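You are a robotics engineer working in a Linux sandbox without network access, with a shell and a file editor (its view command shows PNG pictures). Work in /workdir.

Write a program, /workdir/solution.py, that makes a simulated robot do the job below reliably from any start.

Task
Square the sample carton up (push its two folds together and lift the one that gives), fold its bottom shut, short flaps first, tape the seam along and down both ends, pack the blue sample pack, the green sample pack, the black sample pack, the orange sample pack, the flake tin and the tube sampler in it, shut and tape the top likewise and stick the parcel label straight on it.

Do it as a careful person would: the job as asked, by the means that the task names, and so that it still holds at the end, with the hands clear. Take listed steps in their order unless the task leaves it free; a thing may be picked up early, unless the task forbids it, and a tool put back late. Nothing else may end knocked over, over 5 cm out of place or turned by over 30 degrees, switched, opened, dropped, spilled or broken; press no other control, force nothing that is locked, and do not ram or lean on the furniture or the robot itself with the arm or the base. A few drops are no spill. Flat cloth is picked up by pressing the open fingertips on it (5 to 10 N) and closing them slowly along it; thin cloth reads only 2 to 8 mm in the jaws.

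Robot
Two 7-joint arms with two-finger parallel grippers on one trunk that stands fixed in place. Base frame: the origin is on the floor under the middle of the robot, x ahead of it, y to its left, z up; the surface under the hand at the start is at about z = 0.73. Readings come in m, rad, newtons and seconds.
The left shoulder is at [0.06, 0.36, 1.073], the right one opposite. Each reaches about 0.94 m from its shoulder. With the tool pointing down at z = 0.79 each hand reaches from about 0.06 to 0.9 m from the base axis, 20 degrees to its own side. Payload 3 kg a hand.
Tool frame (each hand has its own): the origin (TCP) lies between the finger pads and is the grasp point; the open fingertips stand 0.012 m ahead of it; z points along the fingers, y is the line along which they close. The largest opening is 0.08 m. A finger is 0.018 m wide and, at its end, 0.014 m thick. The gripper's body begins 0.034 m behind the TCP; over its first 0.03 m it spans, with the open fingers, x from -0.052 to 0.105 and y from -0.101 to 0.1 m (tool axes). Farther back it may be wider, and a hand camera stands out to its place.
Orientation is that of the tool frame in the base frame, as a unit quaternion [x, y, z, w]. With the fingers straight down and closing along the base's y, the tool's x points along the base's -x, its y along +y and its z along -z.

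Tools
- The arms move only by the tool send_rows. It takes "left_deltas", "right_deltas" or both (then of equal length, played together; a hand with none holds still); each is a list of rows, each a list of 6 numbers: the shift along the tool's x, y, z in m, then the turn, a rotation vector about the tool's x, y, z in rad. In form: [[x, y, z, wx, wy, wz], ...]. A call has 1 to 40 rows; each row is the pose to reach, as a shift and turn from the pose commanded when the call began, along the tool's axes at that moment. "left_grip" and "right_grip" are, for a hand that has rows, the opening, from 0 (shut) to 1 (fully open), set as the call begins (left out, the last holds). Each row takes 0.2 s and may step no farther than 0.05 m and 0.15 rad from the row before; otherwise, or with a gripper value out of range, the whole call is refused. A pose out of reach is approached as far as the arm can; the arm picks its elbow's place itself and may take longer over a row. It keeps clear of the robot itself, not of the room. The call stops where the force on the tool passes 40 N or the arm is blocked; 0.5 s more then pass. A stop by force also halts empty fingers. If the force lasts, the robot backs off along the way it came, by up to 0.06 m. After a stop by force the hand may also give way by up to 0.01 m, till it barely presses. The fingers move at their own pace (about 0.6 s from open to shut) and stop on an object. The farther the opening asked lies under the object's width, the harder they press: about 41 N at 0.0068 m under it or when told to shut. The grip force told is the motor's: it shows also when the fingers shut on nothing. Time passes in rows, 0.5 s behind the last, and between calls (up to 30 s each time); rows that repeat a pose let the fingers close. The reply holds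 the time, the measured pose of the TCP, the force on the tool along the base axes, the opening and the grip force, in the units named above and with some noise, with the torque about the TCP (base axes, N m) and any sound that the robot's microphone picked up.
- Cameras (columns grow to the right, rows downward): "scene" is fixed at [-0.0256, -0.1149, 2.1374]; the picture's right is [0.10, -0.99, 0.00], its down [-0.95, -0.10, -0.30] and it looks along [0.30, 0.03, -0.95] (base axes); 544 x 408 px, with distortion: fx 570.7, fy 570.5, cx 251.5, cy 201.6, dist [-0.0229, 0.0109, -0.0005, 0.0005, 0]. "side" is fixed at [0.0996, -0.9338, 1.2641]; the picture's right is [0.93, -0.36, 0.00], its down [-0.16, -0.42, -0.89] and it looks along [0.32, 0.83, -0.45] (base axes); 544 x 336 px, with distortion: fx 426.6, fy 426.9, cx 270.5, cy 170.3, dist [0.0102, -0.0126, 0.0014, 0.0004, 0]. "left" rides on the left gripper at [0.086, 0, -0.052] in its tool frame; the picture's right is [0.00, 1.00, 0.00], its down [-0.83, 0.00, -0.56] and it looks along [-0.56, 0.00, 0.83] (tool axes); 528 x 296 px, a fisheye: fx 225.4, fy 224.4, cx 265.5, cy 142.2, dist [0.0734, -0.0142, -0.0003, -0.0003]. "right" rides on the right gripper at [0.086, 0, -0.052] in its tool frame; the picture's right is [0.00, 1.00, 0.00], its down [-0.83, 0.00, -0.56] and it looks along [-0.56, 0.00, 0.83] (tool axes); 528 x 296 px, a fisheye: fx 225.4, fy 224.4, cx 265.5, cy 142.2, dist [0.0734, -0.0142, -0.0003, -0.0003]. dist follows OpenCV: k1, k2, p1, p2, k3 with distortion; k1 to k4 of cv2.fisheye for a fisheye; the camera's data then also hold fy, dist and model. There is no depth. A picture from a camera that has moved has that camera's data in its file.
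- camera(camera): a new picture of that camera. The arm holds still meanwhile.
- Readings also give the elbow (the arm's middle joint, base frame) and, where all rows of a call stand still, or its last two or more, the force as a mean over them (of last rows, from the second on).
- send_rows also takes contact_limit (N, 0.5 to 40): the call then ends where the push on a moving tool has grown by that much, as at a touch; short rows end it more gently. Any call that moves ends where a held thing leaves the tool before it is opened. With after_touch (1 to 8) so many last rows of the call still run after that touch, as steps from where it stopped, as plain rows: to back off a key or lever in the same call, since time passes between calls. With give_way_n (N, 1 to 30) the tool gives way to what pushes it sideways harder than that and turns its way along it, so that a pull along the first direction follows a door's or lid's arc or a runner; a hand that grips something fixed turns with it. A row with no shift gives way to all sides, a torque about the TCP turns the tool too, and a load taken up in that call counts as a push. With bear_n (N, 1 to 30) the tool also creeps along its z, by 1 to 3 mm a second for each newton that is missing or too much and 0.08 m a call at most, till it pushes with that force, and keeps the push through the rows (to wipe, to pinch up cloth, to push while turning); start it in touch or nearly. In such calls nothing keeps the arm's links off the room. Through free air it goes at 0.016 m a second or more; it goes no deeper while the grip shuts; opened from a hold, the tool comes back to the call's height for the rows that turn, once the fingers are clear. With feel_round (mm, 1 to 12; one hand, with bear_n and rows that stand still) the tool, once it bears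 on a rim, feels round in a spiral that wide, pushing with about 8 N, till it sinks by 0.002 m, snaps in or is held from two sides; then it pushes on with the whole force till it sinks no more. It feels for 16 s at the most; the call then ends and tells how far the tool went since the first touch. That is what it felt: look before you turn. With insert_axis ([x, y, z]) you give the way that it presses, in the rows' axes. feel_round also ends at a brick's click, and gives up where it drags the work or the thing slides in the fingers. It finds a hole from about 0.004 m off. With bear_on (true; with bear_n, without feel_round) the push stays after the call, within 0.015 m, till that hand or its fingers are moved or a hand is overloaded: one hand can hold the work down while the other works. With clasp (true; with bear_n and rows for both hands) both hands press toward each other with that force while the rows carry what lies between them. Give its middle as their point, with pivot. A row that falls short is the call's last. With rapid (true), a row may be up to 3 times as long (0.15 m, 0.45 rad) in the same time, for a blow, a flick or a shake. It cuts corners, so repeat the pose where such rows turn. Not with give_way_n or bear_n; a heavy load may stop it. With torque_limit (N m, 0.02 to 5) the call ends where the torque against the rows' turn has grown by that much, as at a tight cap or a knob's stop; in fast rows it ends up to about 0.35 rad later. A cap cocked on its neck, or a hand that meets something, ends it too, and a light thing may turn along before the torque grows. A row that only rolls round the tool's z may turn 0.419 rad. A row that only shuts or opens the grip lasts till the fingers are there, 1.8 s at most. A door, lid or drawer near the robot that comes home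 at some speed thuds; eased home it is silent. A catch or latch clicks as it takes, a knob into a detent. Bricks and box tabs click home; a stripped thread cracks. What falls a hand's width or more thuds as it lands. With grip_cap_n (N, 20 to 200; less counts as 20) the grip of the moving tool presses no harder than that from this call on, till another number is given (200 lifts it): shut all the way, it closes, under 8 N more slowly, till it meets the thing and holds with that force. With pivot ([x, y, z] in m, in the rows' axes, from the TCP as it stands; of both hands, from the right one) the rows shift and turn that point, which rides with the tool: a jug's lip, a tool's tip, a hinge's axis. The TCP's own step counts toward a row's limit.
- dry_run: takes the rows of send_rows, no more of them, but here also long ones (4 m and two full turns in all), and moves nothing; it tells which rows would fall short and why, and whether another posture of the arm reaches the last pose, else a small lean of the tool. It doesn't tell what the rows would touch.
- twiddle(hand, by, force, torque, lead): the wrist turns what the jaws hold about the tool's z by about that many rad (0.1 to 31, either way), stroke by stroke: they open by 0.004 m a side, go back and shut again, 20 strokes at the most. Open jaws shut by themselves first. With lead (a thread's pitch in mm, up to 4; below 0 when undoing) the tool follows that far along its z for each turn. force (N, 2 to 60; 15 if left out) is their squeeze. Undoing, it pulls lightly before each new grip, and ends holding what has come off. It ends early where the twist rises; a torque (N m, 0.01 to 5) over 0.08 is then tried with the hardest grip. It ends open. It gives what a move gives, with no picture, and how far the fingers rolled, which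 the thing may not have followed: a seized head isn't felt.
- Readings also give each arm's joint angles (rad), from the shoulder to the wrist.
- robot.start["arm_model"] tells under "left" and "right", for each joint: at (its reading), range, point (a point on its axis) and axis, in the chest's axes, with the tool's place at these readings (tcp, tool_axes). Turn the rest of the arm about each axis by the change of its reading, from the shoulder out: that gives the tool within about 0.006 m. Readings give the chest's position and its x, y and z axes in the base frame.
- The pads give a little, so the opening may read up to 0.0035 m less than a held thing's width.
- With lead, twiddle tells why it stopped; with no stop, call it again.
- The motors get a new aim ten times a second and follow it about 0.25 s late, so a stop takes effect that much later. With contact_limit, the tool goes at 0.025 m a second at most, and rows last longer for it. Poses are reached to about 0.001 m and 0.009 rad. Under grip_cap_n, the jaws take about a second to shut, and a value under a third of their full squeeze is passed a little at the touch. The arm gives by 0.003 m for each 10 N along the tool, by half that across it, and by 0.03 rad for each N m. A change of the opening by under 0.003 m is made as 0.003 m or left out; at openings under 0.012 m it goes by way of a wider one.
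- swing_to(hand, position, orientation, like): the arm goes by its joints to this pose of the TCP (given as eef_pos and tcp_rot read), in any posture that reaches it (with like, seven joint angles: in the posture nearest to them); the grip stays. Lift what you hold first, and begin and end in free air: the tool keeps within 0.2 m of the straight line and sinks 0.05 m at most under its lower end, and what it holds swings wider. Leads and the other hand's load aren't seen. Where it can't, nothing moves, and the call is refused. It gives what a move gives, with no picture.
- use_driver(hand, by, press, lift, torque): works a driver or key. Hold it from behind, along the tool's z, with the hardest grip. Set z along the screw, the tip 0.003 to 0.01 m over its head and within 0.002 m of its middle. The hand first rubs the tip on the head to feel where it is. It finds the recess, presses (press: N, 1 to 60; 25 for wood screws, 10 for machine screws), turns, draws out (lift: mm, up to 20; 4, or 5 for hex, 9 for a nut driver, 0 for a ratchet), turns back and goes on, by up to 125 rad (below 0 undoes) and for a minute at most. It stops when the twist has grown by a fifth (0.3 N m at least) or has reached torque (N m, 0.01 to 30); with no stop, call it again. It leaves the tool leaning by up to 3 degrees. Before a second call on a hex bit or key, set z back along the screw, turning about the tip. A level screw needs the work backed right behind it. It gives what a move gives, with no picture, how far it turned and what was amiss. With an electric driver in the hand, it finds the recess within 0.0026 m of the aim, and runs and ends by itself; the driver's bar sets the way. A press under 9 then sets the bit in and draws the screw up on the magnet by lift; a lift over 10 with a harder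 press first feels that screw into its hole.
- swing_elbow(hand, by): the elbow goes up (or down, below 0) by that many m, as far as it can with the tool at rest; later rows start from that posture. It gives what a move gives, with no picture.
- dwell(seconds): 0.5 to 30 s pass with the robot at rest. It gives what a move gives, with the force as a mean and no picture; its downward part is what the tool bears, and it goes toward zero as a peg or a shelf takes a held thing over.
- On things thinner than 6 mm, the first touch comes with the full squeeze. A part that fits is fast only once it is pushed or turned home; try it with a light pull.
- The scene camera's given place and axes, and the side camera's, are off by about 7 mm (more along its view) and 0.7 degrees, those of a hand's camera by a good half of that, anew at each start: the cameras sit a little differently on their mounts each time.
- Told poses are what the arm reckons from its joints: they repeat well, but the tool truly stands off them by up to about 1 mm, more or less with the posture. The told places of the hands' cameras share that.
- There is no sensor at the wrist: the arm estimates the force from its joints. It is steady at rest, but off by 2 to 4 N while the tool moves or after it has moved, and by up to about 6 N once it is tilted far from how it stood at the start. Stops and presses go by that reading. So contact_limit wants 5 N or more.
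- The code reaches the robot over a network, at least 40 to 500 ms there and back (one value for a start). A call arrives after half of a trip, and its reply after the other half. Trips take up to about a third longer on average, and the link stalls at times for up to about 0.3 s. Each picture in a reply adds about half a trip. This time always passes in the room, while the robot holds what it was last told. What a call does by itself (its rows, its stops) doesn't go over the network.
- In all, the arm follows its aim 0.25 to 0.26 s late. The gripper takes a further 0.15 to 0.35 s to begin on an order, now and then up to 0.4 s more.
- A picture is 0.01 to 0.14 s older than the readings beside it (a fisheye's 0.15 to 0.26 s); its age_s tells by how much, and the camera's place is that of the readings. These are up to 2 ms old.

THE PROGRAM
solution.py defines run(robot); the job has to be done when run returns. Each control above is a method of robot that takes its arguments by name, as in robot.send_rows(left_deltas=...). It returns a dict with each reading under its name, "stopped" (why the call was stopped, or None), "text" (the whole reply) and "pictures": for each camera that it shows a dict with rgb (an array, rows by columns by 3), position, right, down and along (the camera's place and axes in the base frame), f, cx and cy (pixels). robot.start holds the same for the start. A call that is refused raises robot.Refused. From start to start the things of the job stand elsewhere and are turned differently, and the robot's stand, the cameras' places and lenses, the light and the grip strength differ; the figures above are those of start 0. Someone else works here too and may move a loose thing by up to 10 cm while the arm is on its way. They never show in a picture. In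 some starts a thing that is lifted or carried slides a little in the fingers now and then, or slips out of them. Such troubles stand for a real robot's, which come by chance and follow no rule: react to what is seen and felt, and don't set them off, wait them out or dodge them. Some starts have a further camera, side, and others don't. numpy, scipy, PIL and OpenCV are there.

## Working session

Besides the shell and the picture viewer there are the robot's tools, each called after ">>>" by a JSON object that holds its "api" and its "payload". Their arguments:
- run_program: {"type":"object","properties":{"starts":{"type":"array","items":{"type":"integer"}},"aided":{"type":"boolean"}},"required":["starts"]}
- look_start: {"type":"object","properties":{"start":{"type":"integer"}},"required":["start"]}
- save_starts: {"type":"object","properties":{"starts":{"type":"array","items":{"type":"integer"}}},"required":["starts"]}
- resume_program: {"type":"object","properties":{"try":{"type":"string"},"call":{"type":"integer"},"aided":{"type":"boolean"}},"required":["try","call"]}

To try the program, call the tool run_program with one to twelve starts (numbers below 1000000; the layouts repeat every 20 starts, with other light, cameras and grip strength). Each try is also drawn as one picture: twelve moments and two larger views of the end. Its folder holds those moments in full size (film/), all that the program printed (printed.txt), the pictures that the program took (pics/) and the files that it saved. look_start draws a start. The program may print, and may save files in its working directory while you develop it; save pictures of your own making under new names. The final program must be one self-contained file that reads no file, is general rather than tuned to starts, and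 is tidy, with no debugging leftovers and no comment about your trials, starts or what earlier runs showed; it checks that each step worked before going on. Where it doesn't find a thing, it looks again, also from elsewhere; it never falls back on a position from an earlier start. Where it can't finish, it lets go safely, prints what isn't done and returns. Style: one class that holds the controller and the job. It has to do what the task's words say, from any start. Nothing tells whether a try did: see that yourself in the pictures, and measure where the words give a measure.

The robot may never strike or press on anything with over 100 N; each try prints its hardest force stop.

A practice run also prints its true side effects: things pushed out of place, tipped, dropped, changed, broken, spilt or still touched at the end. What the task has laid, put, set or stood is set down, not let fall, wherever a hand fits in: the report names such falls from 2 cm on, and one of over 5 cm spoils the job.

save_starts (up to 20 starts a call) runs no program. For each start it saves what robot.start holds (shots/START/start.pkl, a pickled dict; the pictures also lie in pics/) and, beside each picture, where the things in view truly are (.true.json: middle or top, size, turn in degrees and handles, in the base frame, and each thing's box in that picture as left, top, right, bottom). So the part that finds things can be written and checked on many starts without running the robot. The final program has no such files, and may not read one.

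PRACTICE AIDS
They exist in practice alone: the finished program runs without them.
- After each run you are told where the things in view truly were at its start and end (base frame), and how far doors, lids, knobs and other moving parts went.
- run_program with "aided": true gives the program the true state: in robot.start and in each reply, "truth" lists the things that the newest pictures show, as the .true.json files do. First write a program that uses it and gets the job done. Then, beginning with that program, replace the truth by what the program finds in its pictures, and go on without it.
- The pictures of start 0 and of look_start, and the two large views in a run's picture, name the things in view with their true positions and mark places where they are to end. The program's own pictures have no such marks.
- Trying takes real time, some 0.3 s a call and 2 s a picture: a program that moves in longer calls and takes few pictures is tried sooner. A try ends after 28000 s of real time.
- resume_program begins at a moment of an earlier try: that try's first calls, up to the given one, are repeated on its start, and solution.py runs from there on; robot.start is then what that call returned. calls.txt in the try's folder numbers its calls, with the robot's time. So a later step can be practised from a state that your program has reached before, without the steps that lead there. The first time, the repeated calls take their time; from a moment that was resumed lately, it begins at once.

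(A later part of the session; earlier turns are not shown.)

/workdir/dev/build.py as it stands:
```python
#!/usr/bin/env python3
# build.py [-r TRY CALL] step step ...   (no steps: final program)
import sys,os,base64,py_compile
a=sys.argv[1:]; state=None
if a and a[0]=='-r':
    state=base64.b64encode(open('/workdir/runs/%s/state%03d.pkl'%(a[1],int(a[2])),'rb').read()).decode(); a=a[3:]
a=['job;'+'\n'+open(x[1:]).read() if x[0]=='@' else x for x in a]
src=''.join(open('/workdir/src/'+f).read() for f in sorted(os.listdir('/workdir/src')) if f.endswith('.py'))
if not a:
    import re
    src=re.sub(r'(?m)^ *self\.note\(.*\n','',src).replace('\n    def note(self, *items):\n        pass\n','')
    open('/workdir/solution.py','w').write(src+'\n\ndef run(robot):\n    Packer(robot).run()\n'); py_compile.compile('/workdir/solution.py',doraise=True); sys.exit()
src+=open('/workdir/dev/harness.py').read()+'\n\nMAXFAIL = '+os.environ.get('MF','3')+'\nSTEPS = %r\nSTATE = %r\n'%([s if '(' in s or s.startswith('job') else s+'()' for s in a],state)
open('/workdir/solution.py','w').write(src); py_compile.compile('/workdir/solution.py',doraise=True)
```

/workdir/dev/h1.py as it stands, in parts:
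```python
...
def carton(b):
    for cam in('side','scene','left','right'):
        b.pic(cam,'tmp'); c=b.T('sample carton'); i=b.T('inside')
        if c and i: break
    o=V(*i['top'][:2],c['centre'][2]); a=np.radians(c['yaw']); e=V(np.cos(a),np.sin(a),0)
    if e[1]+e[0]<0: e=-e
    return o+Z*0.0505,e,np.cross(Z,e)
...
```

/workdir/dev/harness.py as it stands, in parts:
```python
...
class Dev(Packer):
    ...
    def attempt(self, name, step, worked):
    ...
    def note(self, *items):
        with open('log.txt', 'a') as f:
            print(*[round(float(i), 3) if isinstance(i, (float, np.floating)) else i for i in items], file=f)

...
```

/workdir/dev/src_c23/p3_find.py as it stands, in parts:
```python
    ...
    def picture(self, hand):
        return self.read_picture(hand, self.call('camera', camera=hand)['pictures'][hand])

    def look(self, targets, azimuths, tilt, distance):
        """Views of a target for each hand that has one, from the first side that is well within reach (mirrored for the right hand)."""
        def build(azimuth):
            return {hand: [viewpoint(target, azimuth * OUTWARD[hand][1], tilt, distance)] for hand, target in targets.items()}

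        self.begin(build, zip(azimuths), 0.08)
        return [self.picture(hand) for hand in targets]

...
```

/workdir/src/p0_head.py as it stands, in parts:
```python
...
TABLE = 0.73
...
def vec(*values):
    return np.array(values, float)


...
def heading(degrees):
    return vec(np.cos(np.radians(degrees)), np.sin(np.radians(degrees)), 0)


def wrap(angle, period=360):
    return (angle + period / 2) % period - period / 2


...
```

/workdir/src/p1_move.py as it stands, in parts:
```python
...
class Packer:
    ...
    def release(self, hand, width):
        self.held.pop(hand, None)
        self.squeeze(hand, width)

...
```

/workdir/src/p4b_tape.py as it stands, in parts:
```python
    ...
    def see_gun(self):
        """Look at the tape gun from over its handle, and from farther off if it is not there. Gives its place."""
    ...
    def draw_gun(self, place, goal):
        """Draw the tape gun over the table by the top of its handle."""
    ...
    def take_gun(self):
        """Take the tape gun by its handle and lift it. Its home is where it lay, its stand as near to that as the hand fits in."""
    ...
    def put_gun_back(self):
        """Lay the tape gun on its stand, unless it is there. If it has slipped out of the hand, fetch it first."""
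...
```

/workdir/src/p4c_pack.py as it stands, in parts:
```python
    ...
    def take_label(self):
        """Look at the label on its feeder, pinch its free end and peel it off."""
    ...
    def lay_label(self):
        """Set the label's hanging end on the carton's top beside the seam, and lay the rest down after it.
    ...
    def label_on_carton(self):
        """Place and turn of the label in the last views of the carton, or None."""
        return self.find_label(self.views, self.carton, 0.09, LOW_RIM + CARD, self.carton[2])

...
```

```bash
cd /workdir; for r in 127 140 142 149 154 155 158; do grep -m1 "^{'board" runs/089_start$r/log.txt | cut -c1-170; done; cat dev/harness.py | head -80
```

```text
{'board': array([ 0.4423,  0.3513, -0.089 ]), 'gun': array([ 0.4761, -0.2382, -0.0622]), 'label': array([ 0.5058, -0.4055, -2.1608]), 'leaflet': array([ 0.6553,  0.0028, 
{'board': array([ 0.3801,  0.245 , -0.5471]), 'gun': array([ 0.3958, -0.3526,  3.8669]), 'label': array([ 0.4218, -0.5178,  0.2677]), 'leaflet': array([ 0.62  , -0.0432, 
{'board': array([0.3991, 0.2505, 1.9352]), 'gun': array([ 0.425 , -0.3341,  4.5839]), 'label': array([ 0.4456, -0.5164, -2.9011]), 'leaflet': array([ 0.6257,  0.1098, -9.
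{'board': array([0.6473, 0.3032, 0.8723]), 'gun': array([ 0.7078, -0.2851, -5.6356]), 'label': array([ 0.6536, -0.4591, -4.4321]), 'leaflet': array([ 0.8723,  0.1004, -9.
{'board': array([0.4267, 0.2981, 1.5059]), 'gun': array([ 0.5262, -0.2805,  5.732 ]), 'label': array([ 0.4517, -0.4486,  0.5257]), 'leaflet': array([ 0.6781,  0.0458, -8.
{'board': array([ 0.4939,  0.3563, -1.5196]), 'gun': array([ 0.5431, -0.236 , -3.2117]), 'label': array([ 0.4942, -0.4139,  0.3416]), 'leaflet': array([0.7002, 0.0681, 3.
{'board': array([0.5926, 0.3533, 5.0137]), 'gun': array([ 0.6381, -0.2408,  3.1928]), 'label': array([ 0.6107, -0.411 ,  4.7017]), 'leaflet': array([0.8066, 0.1344, 0.091


import base64, os, sys, pickle, time, traceback
np.set_printoptions(precision=4, suppress=True, linewidth=220)


class Dev(Packer):
    count = 0
    tries = 2

    def attempt(self, name, step, worked):
        def checked():
            ok = worked()
            if not ok:
                self.note('NOT WORKED', name); Dev.misses = getattr(Dev, 'misses', 0) + 1
                if Dev.misses > MAXFAIL: raise SystemExit('too many misses')
            return ok
        return Packer.attempt(self, name, step, checked)

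    def back_off(self):
        Dev.fails = getattr(Dev, 'fails', 0) + 1
        if Dev.fails > MAXFAIL: raise SystemExit('too many troubles')
        Packer.back_off(self)

    split = 0

    def move(self, plan, grip=None, step=0.045, turn=0.14, rest=0, **options):
        if not self.split or options or step > 0.0085:
            return Packer.move(self, plan, grip, step, turn, rest, **options)
        rows = filled({hand: [self.aim[hand], *way] + [way[-1]] * rest for hand, way in plan.items()}, step, turn)
        for first in range(0, len(rows[next(iter(plan))]), self.split):
            Packer.move(self, portion(rows, first, first + self.split), grip, step * 1.01, turn * 1.01)

    def note(self, *items):
        with open('log.txt', 'a') as f:
            print(*[round(float(i), 3) if isinstance(i, (float, np.floating)) else i for i in items], file=f)

    def call(self, control, **a):
        before = {h: (self.joints(h), self.aim[h]) for h in HANDS}
        try:
            reply = Packer.call(self, control, **a)
        except self.robot.Refused as e:
            self.note('   REFUSED', control, e)
            raise
        self.count += 1
        if control == 'send_rows' and not reply['stopped']:
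            for h in HANDS:
                if len(a.get(h + '_deltas', [])) > 3: pickle.dump((h, *before[h], a[h + '_deltas'], self.joints(h)), open('ik.pkl', 'ab'))
        f, names = sys._getframe(1), []
        while f and f.f_code.co_name not in ('run', 'attempt') and len(names) < 3:
            if f.f_code.co_name not in ('move', 'shift', '<listcomp>'): names.append(f.f_code.co_name)
            f = f.f_back
        odd = [l for l in reply.get('text', '').split('\n') if l and not l.startswith(('t:', 'left_', 'right_', 'chest', 'taken', 'right joints', 'left joints', 'truth', 'stops so far'))]
        hands = [h for h in HANDS if h + '_deltas' in a or a.get('hand') == h or abs(self.force(h)).max() > 8]
        self.note('#%d %.0fs %s %s' % (self.count, self.reading['t'], '<'.join(names), a.get('camera', '')),
                  *['%s p%s F%s o%.4f' % (h[0], self.pose(h)[0].round(4), self.force(h).round(1), self.opening(h)) + (' g%.0f M%s' % (self.reading[h + '_grip_force'], (vec(*self.reading[h + '_moment']) @ self.pose(h)[1]).round(2)) if self.held.get(h) == 'gun' else '') for h in hands], ' / '.join(odd)[:260])
        if control == 'camera':
            self.shots = getattr(self, 'shots', []) + [dict(n=self.count, name=a['camera'], pic=reply['pictures'][a['camera']], opening={h: self.opening(h) for h in HANDS},
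                                                            truth=reply.get('truth'), mount=dict(self.mount), hue=dict(self.table_hue))]
            pickle.dump(self.shots[-1], open('shot%03d.pkl' % self.count, 'wb')); self.shots = []
        T = {t['name']: t for t in reply.get('truth') or []}
        old = getattr(self, 'ang', None); old = old if isinstance(old, dict) else {}
        ang = {''.join(w[0].upper() if w in ('bottom', 'top') else w[0] for w in n.split()[2:4]): round(t['now']) for n, t in sorted(T.items()) if 'now' in t and 'carton' in n}
        if 'sample carton' in T: ang['c'] = '%s,%s,%s' % (T['sample carton']['centre'], T['sample carton']['yaw'], T['sample carton']['tilt'])
        if 'sample carton inside' in T: ang['in'] = T['sample carton inside']['top']
        for n, t in T.items():
            if 'gun' in n and self.held.get('right') == 'gun' and control == 'camera': ang['gun'] = '%s,%s,%s,inhand%s' % (t['centre'], t['yaw'], t['tilt'], ((vec(*t['handles'][0]) - self.pose('right')[0]) @ self.pose('right')[1]).round(4))
        for t in reply.get('truth') or []:
            if t['name'] in ('sample pack', 'flake tin', 'tube sampler') and self.goods and (names[:1] == ['squeeze'] or names[:1] == ['bear']):
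                rim, al, ac = self.carton_axes(); d = vec(*t['centre']) - rim
                if np.hypot(*d[:2]) < 0.14: ang['%s%d%+d' % (t['name'][-4:], round((d[2] + 0.086) / 0.023), np.sign(d @ al))] = '%.3f,%.3f,%.3f,y%.0f,t%d' % (d @ al, d @ ac, t['centre'][2], wrap(t['yaw'] - self.carton[2], 180), t['tilt'])
            if t['name'] == 'parcel label' and t['centre'][1] > -0.45: ang['label'] = '%s,%s,%s' % (t['centre'], t['yaw'], t['tilt'])
        new = {k: v for k, v in ang.items() if old.get(k) != v and k != 'bw'}
        if new: self.note('      T', *['%s=%s' % (k, str(v).replace(' ', '')) for k, v in new.items()])
        self.ang = {**old, **ang}
        return reply


def run(robot):
    job = Dev(robot) if STATE is None else Dev.__new__(Dev)
```

```bash
cd /workdir; sed -n '80,$p' dev/harness.py; cat > /tmp/t.py <<'EOF'
G=job.lay_label.__func__.__globals__
steps=job.steps()
if 0.41 < job.places['board'][0] < 0.55:
    job.off_gun=lambda p: 1
    if job.places['board'][0] < 0.435:
        p=job.see_gun(); job.draw_gun(p, p-Y*0.026); job.places['gun']=p
    def gun(job=job):
        job.take_gun(); job.put_gun_back(); job.took=True
    job.attempt('gun', gun, lambda job=job: hasattr(job,'took'))
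    job.note('PLACES', job.places, job.leeway)
    G['LOW_RIM']=0.0090
    x,y,yaw,_=job.carton
    mid=vec(x,y,0)+heading(yaw)*0.16; x,y=mid[:2]
    job.carton=vec(mid[0],mid[1],wrap(yaw+90,180),90,90,90,90,90,0.0090)
    def see(job=job,x=x,y=y):
        job.views=job.look({'left':vec(x,y,TABLE)},(120,90,150),0,0.38)
    job.see_carton=see
    job.confirm_carton=lambda h: None
    job.slide_for=lambda *a,**k: None
    if job.places['board'][0] < 0.47:
        job.take_label(); job.release('right', 0.056); job.look({'right':vec(x,y,TABLE)},(120,90,150),0,0.38); job.picture('right')
    job.attempt(*steps[-3])
    job.note('RESULT', job.label_on_carton(), job.carton[:3])
    job.attempt(*steps[-2])
    job.note('RESULT', job.label_on_carton(), job.carton[:3])
    job.attempt(*steps[-1])
    job.note('PLACES', job.places)
    del job.see_carton, job.confirm_carton, job.slide_for, job.off_gun
else:
    job.attempt(*steps[1])
EOF
MF=6 python3 dev/build.py 0 @/tmp/t.py
```

```text
    job = Dev(robot) if STATE is None else Dev.__new__(Dev)
    if STATE is not None:
        job.__dict__.update(pickle.loads(base64.b64decode(STATE)))
        job.robot = robot
        d = job.__dict__
        if 'standing' in d:
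            d['carton'] = d['former'] = np.r_[d.pop('standing'), d['rim_height']]; d.pop('radii', None)
        if abs(robot.start['t'] - job.reading['t']) > 3:
            job.reading.update(robot.start); job.aim = {h: job.pose(h) for h in HANDS}
        d.setdefault("barred", []); job.troubles = (RuntimeError, ValueError, robot.Refused); d["stowed"] = Counter(d.get("stowed", ()))
        for k, v in dict(goods={}, held={}, untaped=set(LEGS), sounds='', views=None, alarmed=False, strength=22, gun_out=False, stowed=Counter()).items(): d.setdefault(k, v)
    def save():
        state = {k: v for k, v in job.__dict__.items() if k not in ('robot', 'troubles', 'views')}
        state['reading'] = {k: v for k, v in job.reading.items() if k not in ('pictures', 'truth')}
        pickle.dump(state, open('state%03d.pkl' % job.count, 'wb'))

    todo = []
    for name in STEPS:
        if name[0].isdigit():
            a, _, b = name.rstrip('()').partition('-'); todo += list(range(int(a), int(b or a) + 1))
        else: todo.append(name)
    for name in todo:
        t0 = time.process_time(); ok = True
        title = '%d %s' % (name, job.steps()[name][0]) if isinstance(name, int) else name[:40].replace('\n', ' ')
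        job.note('==== ' + title)
        try:
            if isinstance(name, int): ok = job.attempt(*job.steps()[name])
            else: exec(name if name.startswith('job') else 'job.' + name, dict(globals(), job=job))
        except BaseException:
            e = sys.exc_info(); print('CRASH', repr(e[1]), [(f.name, f.lineno) for f in traceback.extract_tb(e[2])][1:]); job.note('FAILED', repr(e[1])); ok = False
        save()
        job.note('==== end', title, ok, 'call', job.count, 'cpu', time.process_time() - t0)
        if not ok: print('FAILED', title, 'call', job.count); break
    else: print('done: call', job.count, 't=%.0f' % job.reading['t'])
```

>>> {"api": "run_program", "payload": {"starts": [154,155,127,140,142,149,158], "aided": true}}

```text
start 154: the program crashed; ended at 499 s after 225 calls; force stops 0; side effects: none; picture: runs/090_start154/film.png
truly, at the start (base frame, m): sample carton middle [0.43, 0.05, 0.732], turned -90.0 degrees; sample pack middle [0.299, 0.242, 0.752], turned 2.0 degrees; sample carton inside top [0.385, 0.05, 0.813], turned -90.0 degrees; sample pack middle [0.386, 0.244, 0.752], turned 2.0 degrees; sample pack middle [0.474, 0.247, 0.752], turned 2.0 degrees; sample pack middle [0.562, 0.25, 0.752], turned 2.0 degrees; flake tin middle [0.346, 0.365, 0.753], turned -88.0 degrees; tube sampler middle [0.496, 0.37, 0.757], turned -88.0 degrees; parcel label middle [0.454, -0.453, 0.805], turned -89.0 degrees; sample board middle [0.429, 0.298, 0.735], turned -88.0 degrees; carton leaflet middle [0.771, 0.033, 0.863], turned -97.0 degrees; sample carton back top flap middle [0.521, -0.11, 0.741], turned to 0.0 degrees (shut 90.0, open 0.0); sample carton front top flap middle [0.521, 0.05,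 0.732], turned to 0.0 degrees (shut 90.0, open 0.0); sample carton left top flap middle [0.517, 0.085, 0.738], turned to 0.0 degrees (shut 90.0, open 0.0); sample carton back wall middle [0.43, -0.11, 0.741], turned to 178.0 degrees (shut 90.0, open 0.0); sample carton left wall middle [0.43, 0.085, 0.738], turned to 2.0 degrees (shut 90.0, open 0.0)
truly, at the end (base frame, m): sample pack middle [0.299, 0.242, 0.752], turned 3.0 degrees; sample carton inside top [0.372, 0.063, 0.817], turned -84.0 degrees; sample pack middle [0.387, 0.247, 0.752], turned 3.0 degrees; sample pack middle [0.475, 0.25, 0.752], turned 3.0 degrees; sample pack middle [0.562, 0.254, 0.752], turned 3.0 degrees; flake tin middle [0.345, 0.367, 0.753], turned -87.0 degrees; tube sampler middle [0.495, 0.373, 0.757], turned -87.0 degrees; parcel label middle [0.416, -0.067, 0.742], turned -3.0 degrees; sample carton front bottom flap middle [0.325, 0.061, 0.736], turned to 0.0 degrees (shut 90.0, open 0.0); sample carton left bottom flap middle [0.325, 0.096, 0.744], turned to 0.0 degrees (shut 90.0, open 0.0); sample carton back bottom flap middle [0.342, -0.098, 0.74], turned to 0.2 degrees (shut 90.0, open 0.0); sample carton left wall middle [0.412, 0.105, 0.744], turned to 2.0 degrees (shut 90.0, open 0.0); sample carton back wall middle [0.433, -0.089, 0.74], turned to 178.0 degrees (shut 90.0, open 0.0); sample carton right bottom flap middle [0.349, -0.133, 0.732], turned to 0.1 degrees (shut 90.0, open 0.0); sample carton right wall middle [0.436, -0.124, 0.732], turned to 2.0 degrees (shut 90.0, open 0.0); sample carton front top flap middle [0.507, 0.08, 0.736], turned to -0.0 degrees (shut 90.0, open 0.0)
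truly, parts that move: sample carton back top flap turns from 90 (shut) to 0 (open) degrees: 0 at the start, 0 to 0.4 on the way, 0.4 at the end; sample carton front top flap turns from 90 (shut) to 0 (open) degrees: 0 at the start, 0 to 0 on the way, -0 at the end; sample carton left top flap turns from 90 (shut) to 0 (open) degrees: 0 at the start, 0 to 0 on the way, 0 at the end; sample carton back wall turns from 90 (shut) to 0 (open) degrees: 178 at the start, 178 to 178 on the way, 178 at the end; sample carton left wall turns from 90 (shut) to 0 (open) degrees: 2 at the start, 2 to 2 on the way, 2 at the end; sample carton left bottom flap turns from 90 (shut) to 0 (open) degrees: 0 at the start, 0 to 0 on the way, 0 at the end; sample carton right wall turns from 90 (shut) to 0 (open) degrees: 2 at the start, 2 to 2 on the way, 2 at the end; sample carton right bottom flap turns from 90 (shut) to 0 (open) degrees: -0 at the start, -0 to 0.1 on the way, 0.1 at the end
CRASH SystemExit('too many misses') [('<module>', 23), ('attempt', 2105), ('attempt', 2076), ('checked', 2103)]
Traceback (most recent call last):
  File "solution.py", line 2197, in run
    save()
    ~~~~^^
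  File "solution.py", line 2181, in save
    pickle.dump(state, open('state%03d.pkl' % job.count, 'wb'))
    ~~~~~~~~~~~^^^^^^^^^^^^^^^^^^^^^^^^^^^^^^^^^^^^^^^^^^^^^^^^
_pickle.PicklingError: Can't pickle <function <lambda> at 0x7fa2c14fe160>: import of module '<run_path>' failed

start 155: the program ran to its end; ended at 184 s after 84 calls; force stops 0; side effects: none; picture: runs/090_start155/film.png
truly, at the start (base frame, m): sample carton middle [0.494, 0.11, 0.732], turned -89.0 degrees; sample pack middle [0.361, 0.308, 0.752], turned -2.0 degrees; sample carton inside top [0.449, 0.109, 0.813], turned -89.0 degrees; sample pack middle [0.449, 0.305, 0.752], turned -2.0 degrees; sample pack middle [0.537, 0.303, 0.752], turned -2.0 degrees; sample pack middle [0.625, 0.3, 0.752], turned -2.0 degrees; flake tin middle [0.417, 0.428, 0.753], turned -92.0 degrees; tube sampler middle [0.567, 0.424, 0.757], turned -92.0 degrees; parcel label middle [0.498, -0.411, 0.805], turned -91.0 degrees; sample carton back wall middle [0.495, -0.05, 0.741], turned to 178.0 degrees (shut 90.0, open 0.0); sample carton back top flap middle [0.587, -0.049, 0.741], turned to 0.0 degrees (shut 90.0, open 0.0); sample carton back bottom flap middle [0.404, -0.051, 0.741], turned to 0.0 degrees (shut 90.0, open 0.0); sample board middle [0.495, 0.356, 0.735], turned -92.0 degrees; sample carton front top flap middle [0.585, 0.111, 0.732], turned to 0.0 degrees (shut 90.0, open 0.0); sample carton left wall middle [0.493, 0.145, 0.738], turned to 2.0 degrees (shut 90.0, open 0.0); sample carton right bottom flap middle [0.408, -0.086, 0.735], turned to -0.0 degrees (shut 90.0, open 0.0)
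truly, at the end (base frame, m): sample pack middle [0.361, 0.308, 0.752], turned -2.0 degrees; sample carton inside top [0.454, 0.12, 0.813], turned -92.0 degrees; sample pack middle [0.449, 0.305, 0.752], turned -2.0 degrees; sample pack middle [0.537, 0.303, 0.752], turned -2.0 degrees; sample pack middle [0.625, 0.3, 0.752], turned -2.0 degrees; flake tin middle [0.417, 0.428, 0.753], turned -92.0 degrees; tube sampler middle [0.567, 0.424, 0.757], turned -92.0 degrees; parcel label middle [0.492, -0.087, 0.743], turned 88.0 degrees; sample carton front bottom flap middle [0.407, 0.121, 0.732], turned to 0.0 degrees (shut 90.0, open 0.0); sample carton back bottom flap middle [0.403, -0.039, 0.741], turned to 0.0 degrees (shut 90.0, open 0.0); sample carton left bottom flap middle [0.412, 0.156, 0.738], turned to 0.0 degrees (shut 90.0, open 0.0); sample carton back wall middle [0.494, -0.042, 0.741], turned to 178.0 degrees (shut 90.0, open 0.0); sample carton left wall middle [0.5, 0.153, 0.738], turned to 2.0 degrees (shut 90.0, open 0.0); sample carton right bottom flap middle [0.406, -0.074, 0.735], turned to 0.0 degrees (shut 90.0, open 0.0); sample carton right wall middle [0.493, -0.077, 0.735], turned to 2.0 degrees (shut 90.0, open 0.0); sample carton front top flap middle [0.59, 0.116, 0.732], turned to 0.0 degrees (shut 90.0, open 0.0)
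truly, parts that move: sample carton back wall turns from 90 (shut) to 0 (open) degrees: 178 at the start, 178 to 178 on the way, 178 at the end; sample carton back top flap turns from 90 (shut) to 0 (open) degrees: 0 at the start, 0 to 0 on the way, 0 at the end; sample carton back bottom flap turns from 90 (shut) to 0 (open) degrees: 0 at the start, 0 to 0 on the way, 0 at the end; sample carton front top flap turns from 90 (shut) to 0 (open) degrees: 0 at the start, 0 to 0 on the way, 0 at the end; sample carton left wall turns from 90 (shut) to 0 (open) degrees: 2 at the start, 2 to 2 on the way, 2 at the end; sample carton right bottom flap turns from 90 (shut) to 0 (open) degrees: -0 at the start, -0 to -0 on the way, 0 at the end; sample carton left bottom flap turns from 90 (shut) to 0 (open) degrees: 0 at the start, 0 to 0 on the way, 0 at the end; sample carton left top flap turns from 90 (shut) to 0 (open) degrees: 0 at the start, 0 to 0 on the way, 0 at the end
done: call 84 t=183

start 127: the program crashed; ended at 460 s after 210 calls; force stops 0; side effects: none; picture: runs/090_start127/film.png
truly, at the start (base frame, m): sample carton middle [0.489, 0.108, 0.732], turned -92.0 degrees; sample pack middle [0.313, 0.303, 0.752], turned 0.0 degrees; sample carton inside top [0.445, 0.109, 0.813], turned -92.0 degrees; sample pack middle [0.401, 0.303, 0.752], turned 0.0 degrees; sample pack middle [0.489, 0.303, 0.752], turned 0.0 degrees; sample pack middle [0.577, 0.303, 0.752], turned 0.0 degrees; flake tin middle [0.365, 0.425, 0.753], turned -90.0 degrees; tube sampler middle [0.515, 0.425, 0.757], turned -90.0 degrees; parcel label middle [0.508, -0.407, 0.805], turned -93.0 degrees; carton leaflet middle [0.751, -0.001, 0.863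], turned -92.0 degrees; sample board middle [0.445, 0.355, 0.735], turned -90.0 degrees; sample carton back top flap middle [0.575, -0.055, 0.741], turned to 0.0 degrees (shut 90.0, open 0.0); sample carton front top flap middle [0.581, 0.104, 0.732], turned to 0.0 degrees (shut 90.0, open 0.0); sample carton left top flap middle [0.578, 0.14, 0.738], turned to 0.0 degrees (shut 90.0, open 0.0); sample carton back wall middle [0.484, -0.052, 0.741], turned to 178.0 degrees (shut 90.0, open 0.0); sample carton left wall middle [0.491, 0.143, 0.738], turned to 2.0 degrees (shut 90.0, open 0.0)
truly, at the end (base frame, m): sample pack middle [0.313, 0.303, 0.752], turned 0.0 degrees; sample carton inside top [0.449, 0.118, 0.813], turned -93.0 degrees; sample pack middle [0.401, 0.303, 0.752], turned 0.0 degrees; sample pack middle [0.489, 0.303, 0.752], turned 0.0 degrees; sample pack middle [0.577, 0.303, 0.752], turned 0.0 degrees; flake tin middle [0.365, 0.425, 0.753], turned -90.0 degrees; tube sampler middle [0.515, 0.425, 0.757], turned -90.0 degrees; parcel label middle [0.461, -0.07, 0.743], turned 74.0 degrees; sample carton front bottom flap middle [0.403, 0.121, 0.732], turned to 0.0 degrees (shut 90.0, open 0.0); sample carton left bottom flap middle [0.409, 0.156, 0.738], turned to 0.0 degrees (shut 90.0, open 0.0); sample carton back bottom flap middle [0.394, -0.039, 0.741], turned to 0.1 degrees (shut 90.0, open 0.0); sample carton back wall middle [0.485, -0.044, 0.741], turned to 178.0 degrees (shut 90.0, open 0.0); sample carton left wall middle [0.496, 0.151, 0.738], turned to 2.0 degrees (shut 90.0, open 0.0); sample carton right bottom flap middle [0.396, -0.074, 0.735], turned to 0.1 degrees (shut 90.0, open 0.0); sample carton front top flap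 middle [0.585, 0.111, 0.732], turned to 0.0 degrees (shut 90.0, open 0.0); sample carton left top flap middle [0.583, 0.146, 0.738], turned to 0.0 degrees (shut 90.0, open 0.0)
truly, parts that move: sample carton back top flap turns from 90 (shut) to 0 (open) degrees: 0 at the start, 0 to 0 on the way, 0 at the end; sample carton front top flap turns from 90 (shut) to 0 (open) degrees: 0 at the start, 0 to 0 on the way, 0 at the end; sample carton left top flap turns from 90 (shut) to 0 (open) degrees: 0 at the start, 0 to 0 on the way, 0 at the end; sample carton back wall turns from 90 (shut) to 0 (open) degrees: 178 at the start, 178 to 178 on the way, 178 at the end; sample carton left wall turns from 90 (shut) to 0 (open) degrees: 2 at the start, 2 to 2 on the way, 2 at the end; sample carton left bottom flap turns from 90 (shut) to 0 (open) degrees: 0 at the start, 0 to 0 on the way, 0 at the end; sample carton right bottom flap turns from 90 (shut) to 0 (open) degrees: -0 at the start, -0 to 0.1 on the way, 0.1 at the end; sample carton right top flap turns from 90 (shut) to 0 (open) degrees: -0 at the start, -0 to -0 on the way, -0 at the end
Trouble in gun: stopped in row 9 (right hand): the held thing left the tool; the commanded pose is now the measured one
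CRASH SystemExit('too many misses') [('<module>', 25), ('attempt', 2105), ('attempt', 2076), ('checked', 2103)]
Traceback (most recent call last):
  File "solution.py", line 2197, in run
    save()
    ~~~~^^
  File "solution.py", line 2181, in save
    pickle.dump(state, open('state%03d.pkl' % job.count, 'wb'))
    ~~~~~~~~~~~^^^^^^^^^^^^^^^^^^^^^^^^^^^^^^^^^^^^^^^^^^^^^^^^
_pickle.PicklingError: Can't pickle <function <lambda> at 0x7f20a648b740>: import of module '<run_path>' failed

start 140: the program ran to its end; ended at 136 s after 64 calls; force stops 0; side effects: none; picture: runs/090_start140/film.png
truly, at the start (base frame, m): sample carton middle [0.381, 0.001, 0.732], turned -91.0 degrees; sample pack middle [0.251, 0.193, 0.752], turned -1.0 degrees; sample carton inside top [0.336, 0.002, 0.813], turned -91.0 degrees; sample pack middle [0.339, 0.192, 0.752], turned -1.0 degrees; sample pack middle [0.427, 0.191, 0.752], turned -1.0 degrees; sample pack middle [0.515, 0.19, 0.752], turned -1.0 degrees; flake tin middle [0.304, 0.314, 0.753], turned -91.0 degrees; tube sampler middle [0.454, 0.313, 0.757], turned -91.0 degrees; parcel label middle [0.423, -0.515, 0.805], turned -90.0 degrees; sample carton back top flap middle [0.47, -0.16, 0.741], turned to 0.0 degrees (shut 90.0, open 0.0); carton leaflet middle [0.714, -0.033, 0.863], turned -82.0 degrees; sample carton back wall middle [0.378, -0.159, 0.741], turned to 178.0 degrees (shut 90.0, open 0.0); sample carton front top flap middle [0.472, 0.0, 0.732], turned to 0.0 degrees (shut 90.0, open 0.0); sample carton right wall middle [0.378, -0.194, 0.735], turned to 2.0 degrees (shut 90.0, open 0.0); sample carton left top flap middle [0.469, 0.035, 0.738], turned to 0.0 degrees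 (shut 90.0, open 0.0); sample carton left wall middle [0.382, 0.036, 0.738], turned to 2.0 degrees (shut 90.0, open 0.0)
truly, at the end (base frame, m): sample carton middle [0.466, -0.068, 0.732], turned -90.0 degrees; sample pack middle [0.251, 0.193, 0.752], turned -1.0 degrees; sample carton inside top [0.422, -0.067, 0.813], turned -90.0 degrees; sample pack middle [0.339, 0.192, 0.752], turned -1.0 degrees; sample pack middle [0.427, 0.191, 0.752], turned -1.0 degrees; sample pack middle [0.515, 0.19, 0.752], turned -1.0 degrees; flake tin middle [0.304, 0.314, 0.753], turned -91.0 degrees; tube sampler middle [0.454, 0.313, 0.757], turned -91.0 degrees; parcel label middle [0.423, -0.515, 0.805], turned -90.0 degrees; sample carton back bottom flap middle [0.375, -0.057, 0.895], turned to 0.0 degrees (shut 90.0, open 0.0); sample carton back wall middle [0.466, -0.057, 0.895], turned to 86.4 degrees (shut 90.0, open 0.0); sample carton right bottom flap middle [0.378, -0.179, 0.813], turned to 0.1 degrees (shut 90.0, open 0.0); sample carton back top flap middle [0.558, -0.058, 0.895], turned to 0.0 degrees (shut 90.0, open 0.0); sample carton left bottom flap middle [0.38, 0.055, 0.813], turned to -0.0 degrees (shut 90.0, open 0.0); sample carton right wall middle [0.465, -0.179, 0.814], turned to 93.6 degrees (shut 90.0, open 0.0); sample carton left wall middle [0.467, 0.054, 0.813], turned to 93.6 degrees (shut 90.0, open 0.0)
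truly, parts that move: sample carton back top flap turns from 90 (shut) to 0 (open) degrees: 0 at the start, 0 to 0 on the way, 0 at the end; sample carton back wall turns from 90 (shut) to 0 (open) degrees: 178 at the start, 45 to 178 on the way, 86.4 at the end; sample carton front top flap turns from 90 (shut) to 0 (open) degrees: 0 at the start, 0 to 0 on the way, 0 at the end; sample carton right wall turns from 90 (shut) to 0 (open) degrees: 2 at the start, 2 to 135.1 on the way, 93.6 at the end; sample carton left top flap turns from 90 (shut) to 0 (open) degrees: 0 at the start, 0 to 0 on the way, -0 at the end; sample carton left wall turns from 90 (shut) to 0 (open) degrees: 2 at the start, 2 to 135.1 on the way, 93.6 at the end; sample carton left bottom flap turns from 90 (shut) to 0 (open) degrees: 0 at the start, 0 to 0 on the way, -0 at the end; sample carton right bottom flap turns from 90 (shut) to 0 (open) degrees: -0 at the start, -0 to 0.1 on the way, 0.1 at the end
done: call 64 t=134

start 142: the program ran to its end; ended at 146 s after 69 calls; force stops 0; side effects: none; picture: runs/090_start142/film.png
truly, at the start (base frame, m): sample carton middle [0.38, 0.0, 0.732], turned -90.0 degrees; sample pack middle [0.266, 0.194, 0.752], turned 2.0 degrees; sample carton inside top [0.335, 0.0, 0.813], turned -90.0 degrees; sample pack middle [0.354, 0.197, 0.752], turned 2.0 degrees; sample pack middle [0.442, 0.201, 0.752], turned 2.0 degrees; sample pack middle [0.53, 0.204, 0.752], turned 2.0 degrees; flake tin middle [0.313, 0.318, 0.753], turned -88.0 degrees; tube sampler middle [0.463, 0.324, 0.757], turned -88.0 degrees; parcel label middle [0.447, -0.512, 0.805], turned -93.0 degrees; sample carton front top flap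 middle [0.471, 0.0, 0.732], turned to 0.0 degrees (shut 90.0, open 0.0); sample carton left top flap middle [0.467, 0.035, 0.738], turned to 0.0 degrees (shut 90.0, open 0.0); sample carton back top flap middle [0.471, -0.16, 0.741], turned to 0.0 degrees (shut 90.0, open 0.0); sample carton left wall middle [0.38, 0.035, 0.738], turned to 2.0 degrees (shut 90.0, open 0.0); sample carton back wall middle [0.38, -0.16, 0.741], turned to 178.0 degrees (shut 90.0, open 0.0); sample carton front bottom flap middle [0.289, 0.0, 0.732], turned to 0.0 degrees (shut 90.0, open 0.0); sample carton left bottom flap middle [0.293, 0.035, 0.738], turned to 0.0 degrees (shut 90.0, open 0.0)
truly, at the end (base frame, m): sample carton middle [0.34, -0.059, 0.732], turned -90.0 degrees; sample pack middle [0.266, 0.194, 0.752], turned 2.0 degrees; sample carton inside top [0.295, -0.059, 0.813], turned -90.0 degrees; sample pack middle [0.354, 0.197, 0.752], turned 2.0 degrees; sample pack middle [0.442, 0.201, 0.752], turned 2.0 degrees; sample pack middle [0.53, 0.204, 0.752], turned 2.0 degrees; flake tin middle [0.313, 0.318, 0.753], turned -88.0 degrees; tube sampler middle [0.463, 0.324, 0.757], turned -88.0 degrees; parcel label middle [0.447, -0.512, 0.805], turned -93.0 degrees; sample carton back bottom flap middle [0.248, -0.049, 0.895], turned to 0.4 degrees (shut 90.0, open 0.0); sample carton back wall middle [0.34, -0.049, 0.895], turned to 86.7 degrees (shut 90.0, open 0.0); sample carton right bottom flap middle [0.252, -0.171, 0.813], turned to -0.0 degrees (shut 90.0, open 0.0); sample carton right wall middle [0.339, -0.171, 0.814], turned to 93.3 degrees (shut 90.0, open 0.0); sample carton back top flap middle [0.431, -0.05, 0.895], turned to 0.4 degrees (shut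 90.0, open 0.0); sample carton left bottom flap middle [0.252, 0.063, 0.813], turned to 0.0 degrees (shut 90.0, open 0.0); sample carton left wall middle [0.34, 0.063, 0.813], turned to 93.3 degrees (shut 90.0, open 0.0)
truly, parts that move: sample carton front top flap turns from 90 (shut) to 0 (open) degrees: 0 at the start, 0 to 0.3 on the way, 0.3 at the end; sample carton left top flap turns from 90 (shut) to 0 (open) degrees: 0 at the start, 0 to 0 on the way, 0 at the end; sample carton back top flap turns from 90 (shut) to 0 (open) degrees: 0 at the start, 0 to 0.5 on the way, 0.4 at the end; sample carton left wall turns from 90 (shut) to 0 (open) degrees: 2 at the start, 2 to 135 on the way, 93.3 at the end; sample carton back wall turns from 90 (shut) to 0 (open) degrees: 178 at the start, 45 to 178 on the way, 86.7 at the end; sample carton front bottom flap turns from 90 (shut) to 0 (open) degrees: 0 at the start, 0 to 0 on the way, 0 at the end; sample carton left bottom flap turns from 90 (shut) to 0 (open) degrees: 0 at the start, 0 to 0 on the way, 0 at the end; sample carton right wall turns from 90 (shut) to 0 (open) degrees: 2 at the start, 2 to 135 on the way, 93.3 at the end
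done: call 69 t=145

start 149: the program ran to its end; ended at 145 s after 64 calls; force stops 1, the hardest at 40 N; side effects: none; picture: runs/090_start149/film.png
truly, at the start (base frame, m): sample carton middle [0.627, 0.044, 0.732], turned -91.0 degrees; sample pack middle [0.517, 0.25, 0.752], turned 1.0 degrees; sample carton inside top [0.582, 0.044, 0.813], turned -91.0 degrees; sample pack middle [0.605, 0.252, 0.752], turned 1.0 degrees; sample pack middle [0.693, 0.253, 0.752], turned 1.0 degrees; sample pack middle [0.781, 0.255, 0.752], turned 1.0 degrees; flake tin middle [0.567, 0.373, 0.753], turned -89.0 degrees; tube sampler middle [0.717, 0.376, 0.757], turned -89.0 degrees; parcel label middle [0.656, -0.461, 0.805], turned -94.0 degrees; sample carton back bottom flap middle [0.533, -0.115, 0.741], turned to 0.0 degrees (shut 90.0, open 0.0); sample board middle [0.648, 0.304, 0.735], turned -89.0 degrees; sample carton right bottom flap middle [0.537, -0.15, 0.735], turned to -0.0 degrees (shut 90.0, open 0.0); sample carton front bottom flap middle [0.535, 0.045, 0.732], turned to 0.0 degrees (shut 90.0, open 0.0); sample carton back wall middle [0.625, -0.116, 0.741], turned to 178.0 degrees (shut 90.0, open 0.0); sample carton left bottom flap middle [0.54, 0.08, 0.738], turned to 0.0 degrees (shut 90.0, open 0.0); sample carton right wall middle [0.624, -0.151, 0.735], turned to 2.0 degrees (shut 90.0, open 0.0)
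truly, at the end (base frame, m): sample carton middle [0.636, -0.029, 0.732], turned -89.0 degrees; sample pack middle [0.517, 0.25, 0.752], turned 1.0 degrees; sample carton inside top [0.591, -0.03, 0.813], turned -89.0 degrees; sample pack middle [0.605, 0.252, 0.752], turned 1.0 degrees; sample pack middle [0.693, 0.253, 0.752], turned 1.0 degrees; sample pack middle [0.781, 0.255, 0.752], turned 1.0 degrees; flake tin middle [0.567, 0.373, 0.753], turned -89.0 degrees; tube sampler middle [0.717, 0.376, 0.757], turned -89.0 degrees; parcel label middle [0.656, -0.461, 0.805], turned -94.0 degrees; sample carton back bottom flap middle [0.544, -0.02, 0.895], turned to 0.0 degrees (shut 90.0, open 0.0); sample carton back wall middle [0.636, -0.018, 0.895], turned to 86.2 degrees (shut 90.0, open 0.0); sample carton right bottom flap middle [0.55, -0.142, 0.813], turned to 0.1 degrees (shut 90.0, open 0.0); sample carton back top flap middle [0.727, -0.017, 0.895], turned to 0.0 degrees (shut 90.0, open 0.0); sample carton right wall middle [0.638, -0.14, 0.814], turned to 93.8 degrees (shut 90.0, open 0.0); sample carton left bottom flap middle [0.546, 0.092, 0.813], turned to -0.0 degrees (shut 90.0, open 0.0); sample carton left wall middle [0.634, 0.093, 0.813], turned to 93.8 degrees (shut 90.0, open 0.0)
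truly, parts that move: sample carton back bottom flap turns from 90 (shut) to 0 (open) degrees: 0 at the start, 0 to 0 on the way, 0 at the end; sample carton right bottom flap turns from 90 (shut) to 0 (open) degrees: -0 at the start, -0 to 0.1 on the way, 0.1 at the end; sample carton front bottom flap turns from 90 (shut) to 0 (open) degrees: 0 at the start, 0 to 0.1 on the way, 0.1 at the end; sample carton back wall turns from 90 (shut) to 0 (open) degrees: 178 at the start, 45 to 178 on the way, 86.2 at the end; sample carton left bottom flap turns from 90 (shut) to 0 (open) degrees: 0 at the start, 0 to 0 on the way, -0 at the end; sample carton right wall turns from 90 (shut) to 0 (open) degrees: 2 at the start, 2 to 135.1 on the way, 93.8 at the end; sample carton left wall turns from 90 (shut) to 0 (open) degrees: 2 at the start, 2 to 135.1 on the way, 93.8 at the end; sample carton left top flap turns from 90 (shut) to 0 (open) degrees: 0 at the start, 0 to 0 on the way, -0 at the end
Trouble in squaring the carton up: stopped in row 2 (left hand): the force on the tool passed its limit at 40 N (the readings are from after the stop); the commanded pose is now the measured one
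done: call 64 t=144

start 158: the program ran to its end; ended at 85 s after 47 calls; force stops 0; side effects: none; picture: runs/090_start158/film.png
truly, at the start (base frame, m): sample carton middle [0.58, 0.1, 0.732], turned -90.0 degrees; sample pack middle [0.466, 0.293, 0.752], turned 5.0 degrees; sample carton inside top [0.535, 0.1, 0.813], turned -90.0 degrees; sample pack middle [0.553, 0.3, 0.752], turned 5.0 degrees; sample pack middle [0.641, 0.307, 0.752], turned 5.0 degrees; sample pack middle [0.729, 0.314, 0.752], turned 5.0 degrees; flake tin middle [0.508, 0.418, 0.753], turned -85.0 degrees; tube sampler middle [0.657, 0.431, 0.757], turned -85.0 degrees; parcel label middle [0.611, -0.413, 0.805], turned -85.0 degrees; sample carton back top flap middle [0.671, -0.06, 0.741], turned to 0.0 degrees (shut 90.0, open 0.0); sample carton back wall middle [0.58, -0.06, 0.741], turned to 178.0 degrees (shut 90.0, open 0.0); sample carton front top flap middle [0.671, 0.1, 0.732], turned to 0.0 degrees (shut 90.0, open 0.0); sample board middle [0.593, 0.355, 0.735], turned -85.0 degrees; sample carton left top flap middle [0.667, 0.135, 0.738], turned to 0.0 degrees (shut 90.0, open 0.0); carton leaflet middle [0.905, 0.135, 0.863], turned -91.0 degrees; sample carton left wall middle [0.58, 0.135, 0.738], turned to 2.0 degrees (shut 90.0, open 0.0)
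truly, at the end (base frame, m): sample carton middle [0.568, 0.036, 0.732], turned -89.0 degrees; sample pack middle [0.466, 0.293, 0.752], turned 5.0 degrees; sample carton inside top [0.524, 0.036, 0.813], turned -89.0 degrees; sample pack middle [0.553, 0.3, 0.752], turned 5.0 degrees; sample pack middle [0.641, 0.307, 0.752], turned 5.0 degrees; sample pack middle [0.729, 0.314, 0.752], turned 5.0 degrees; flake tin middle [0.508, 0.418, 0.753], turned -85.0 degrees; tube sampler middle [0.657, 0.431, 0.757], turned -85.0 degrees; parcel label middle [0.611, -0.413, 0.805], turned -85.0 degrees; sample carton back bottom flap middle [0.477, 0.044, 0.895], turned to 0.0 degrees (shut 90.0, open 0.0); sample carton back wall middle [0.568, 0.045, 0.895], turned to 86.9 degrees (shut 90.0, open 0.0); sample carton right bottom flap middle [0.482, -0.077, 0.813], turned to -0.0 degrees (shut 90.0, open 0.0); sample carton back top flap middle [0.659, 0.046, 0.895], turned to 0.0 degrees (shut 90.0, open 0.0); sample carton left bottom flap middle [0.479, 0.156, 0.813], turned to -0.0 degrees (shut 90.0, open 0.0); sample carton right wall middle [0.569, -0.076, 0.814], turned to 93.1 degrees (shut 90.0, open 0.0); sample carton left wall middle [0.567, 0.157, 0.813], turned to 93.1 degrees (shut 90.0, open 0.0)
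truly, parts that move: sample carton back top flap turns from 90 (shut) to 0 (open) degrees: 0 at the start, 0 to 0 on the way, 0 at the end; sample carton back wall turns from 90 (shut) to 0 (open) degrees: 178 at the start, 45 to 178 on the way, 86.9 at the end; sample carton front top flap turns from 90 (shut) to 0 (open) degrees: 0 at the start, 0 to 0 on the way, 0 at the end; sample carton left top flap turns from 90 (shut) to 0 (open) degrees: 0 at the start, 0 to 0 on the way, -0 at the end; sample carton left wall turns from 90 (shut) to 0 (open) degrees: 2 at the start, 2 to 135 on the way, 93.1 at the end; sample carton left bottom flap turns from 90 (shut) to 0 (open) degrees: 0 at the start, 0 to 0 on the way, -0 at the end; sample carton back bottom flap turns from 90 (shut) to 0 (open) degrees: 0 at the start, 0 to 0 on the way, 0 at the end; sample carton front bottom flap turns from 90 (shut) to 0 (open) degrees: 0 at the start, 0 to 0.1 on the way, 0.1 at the end
done: call 47 t=85
```

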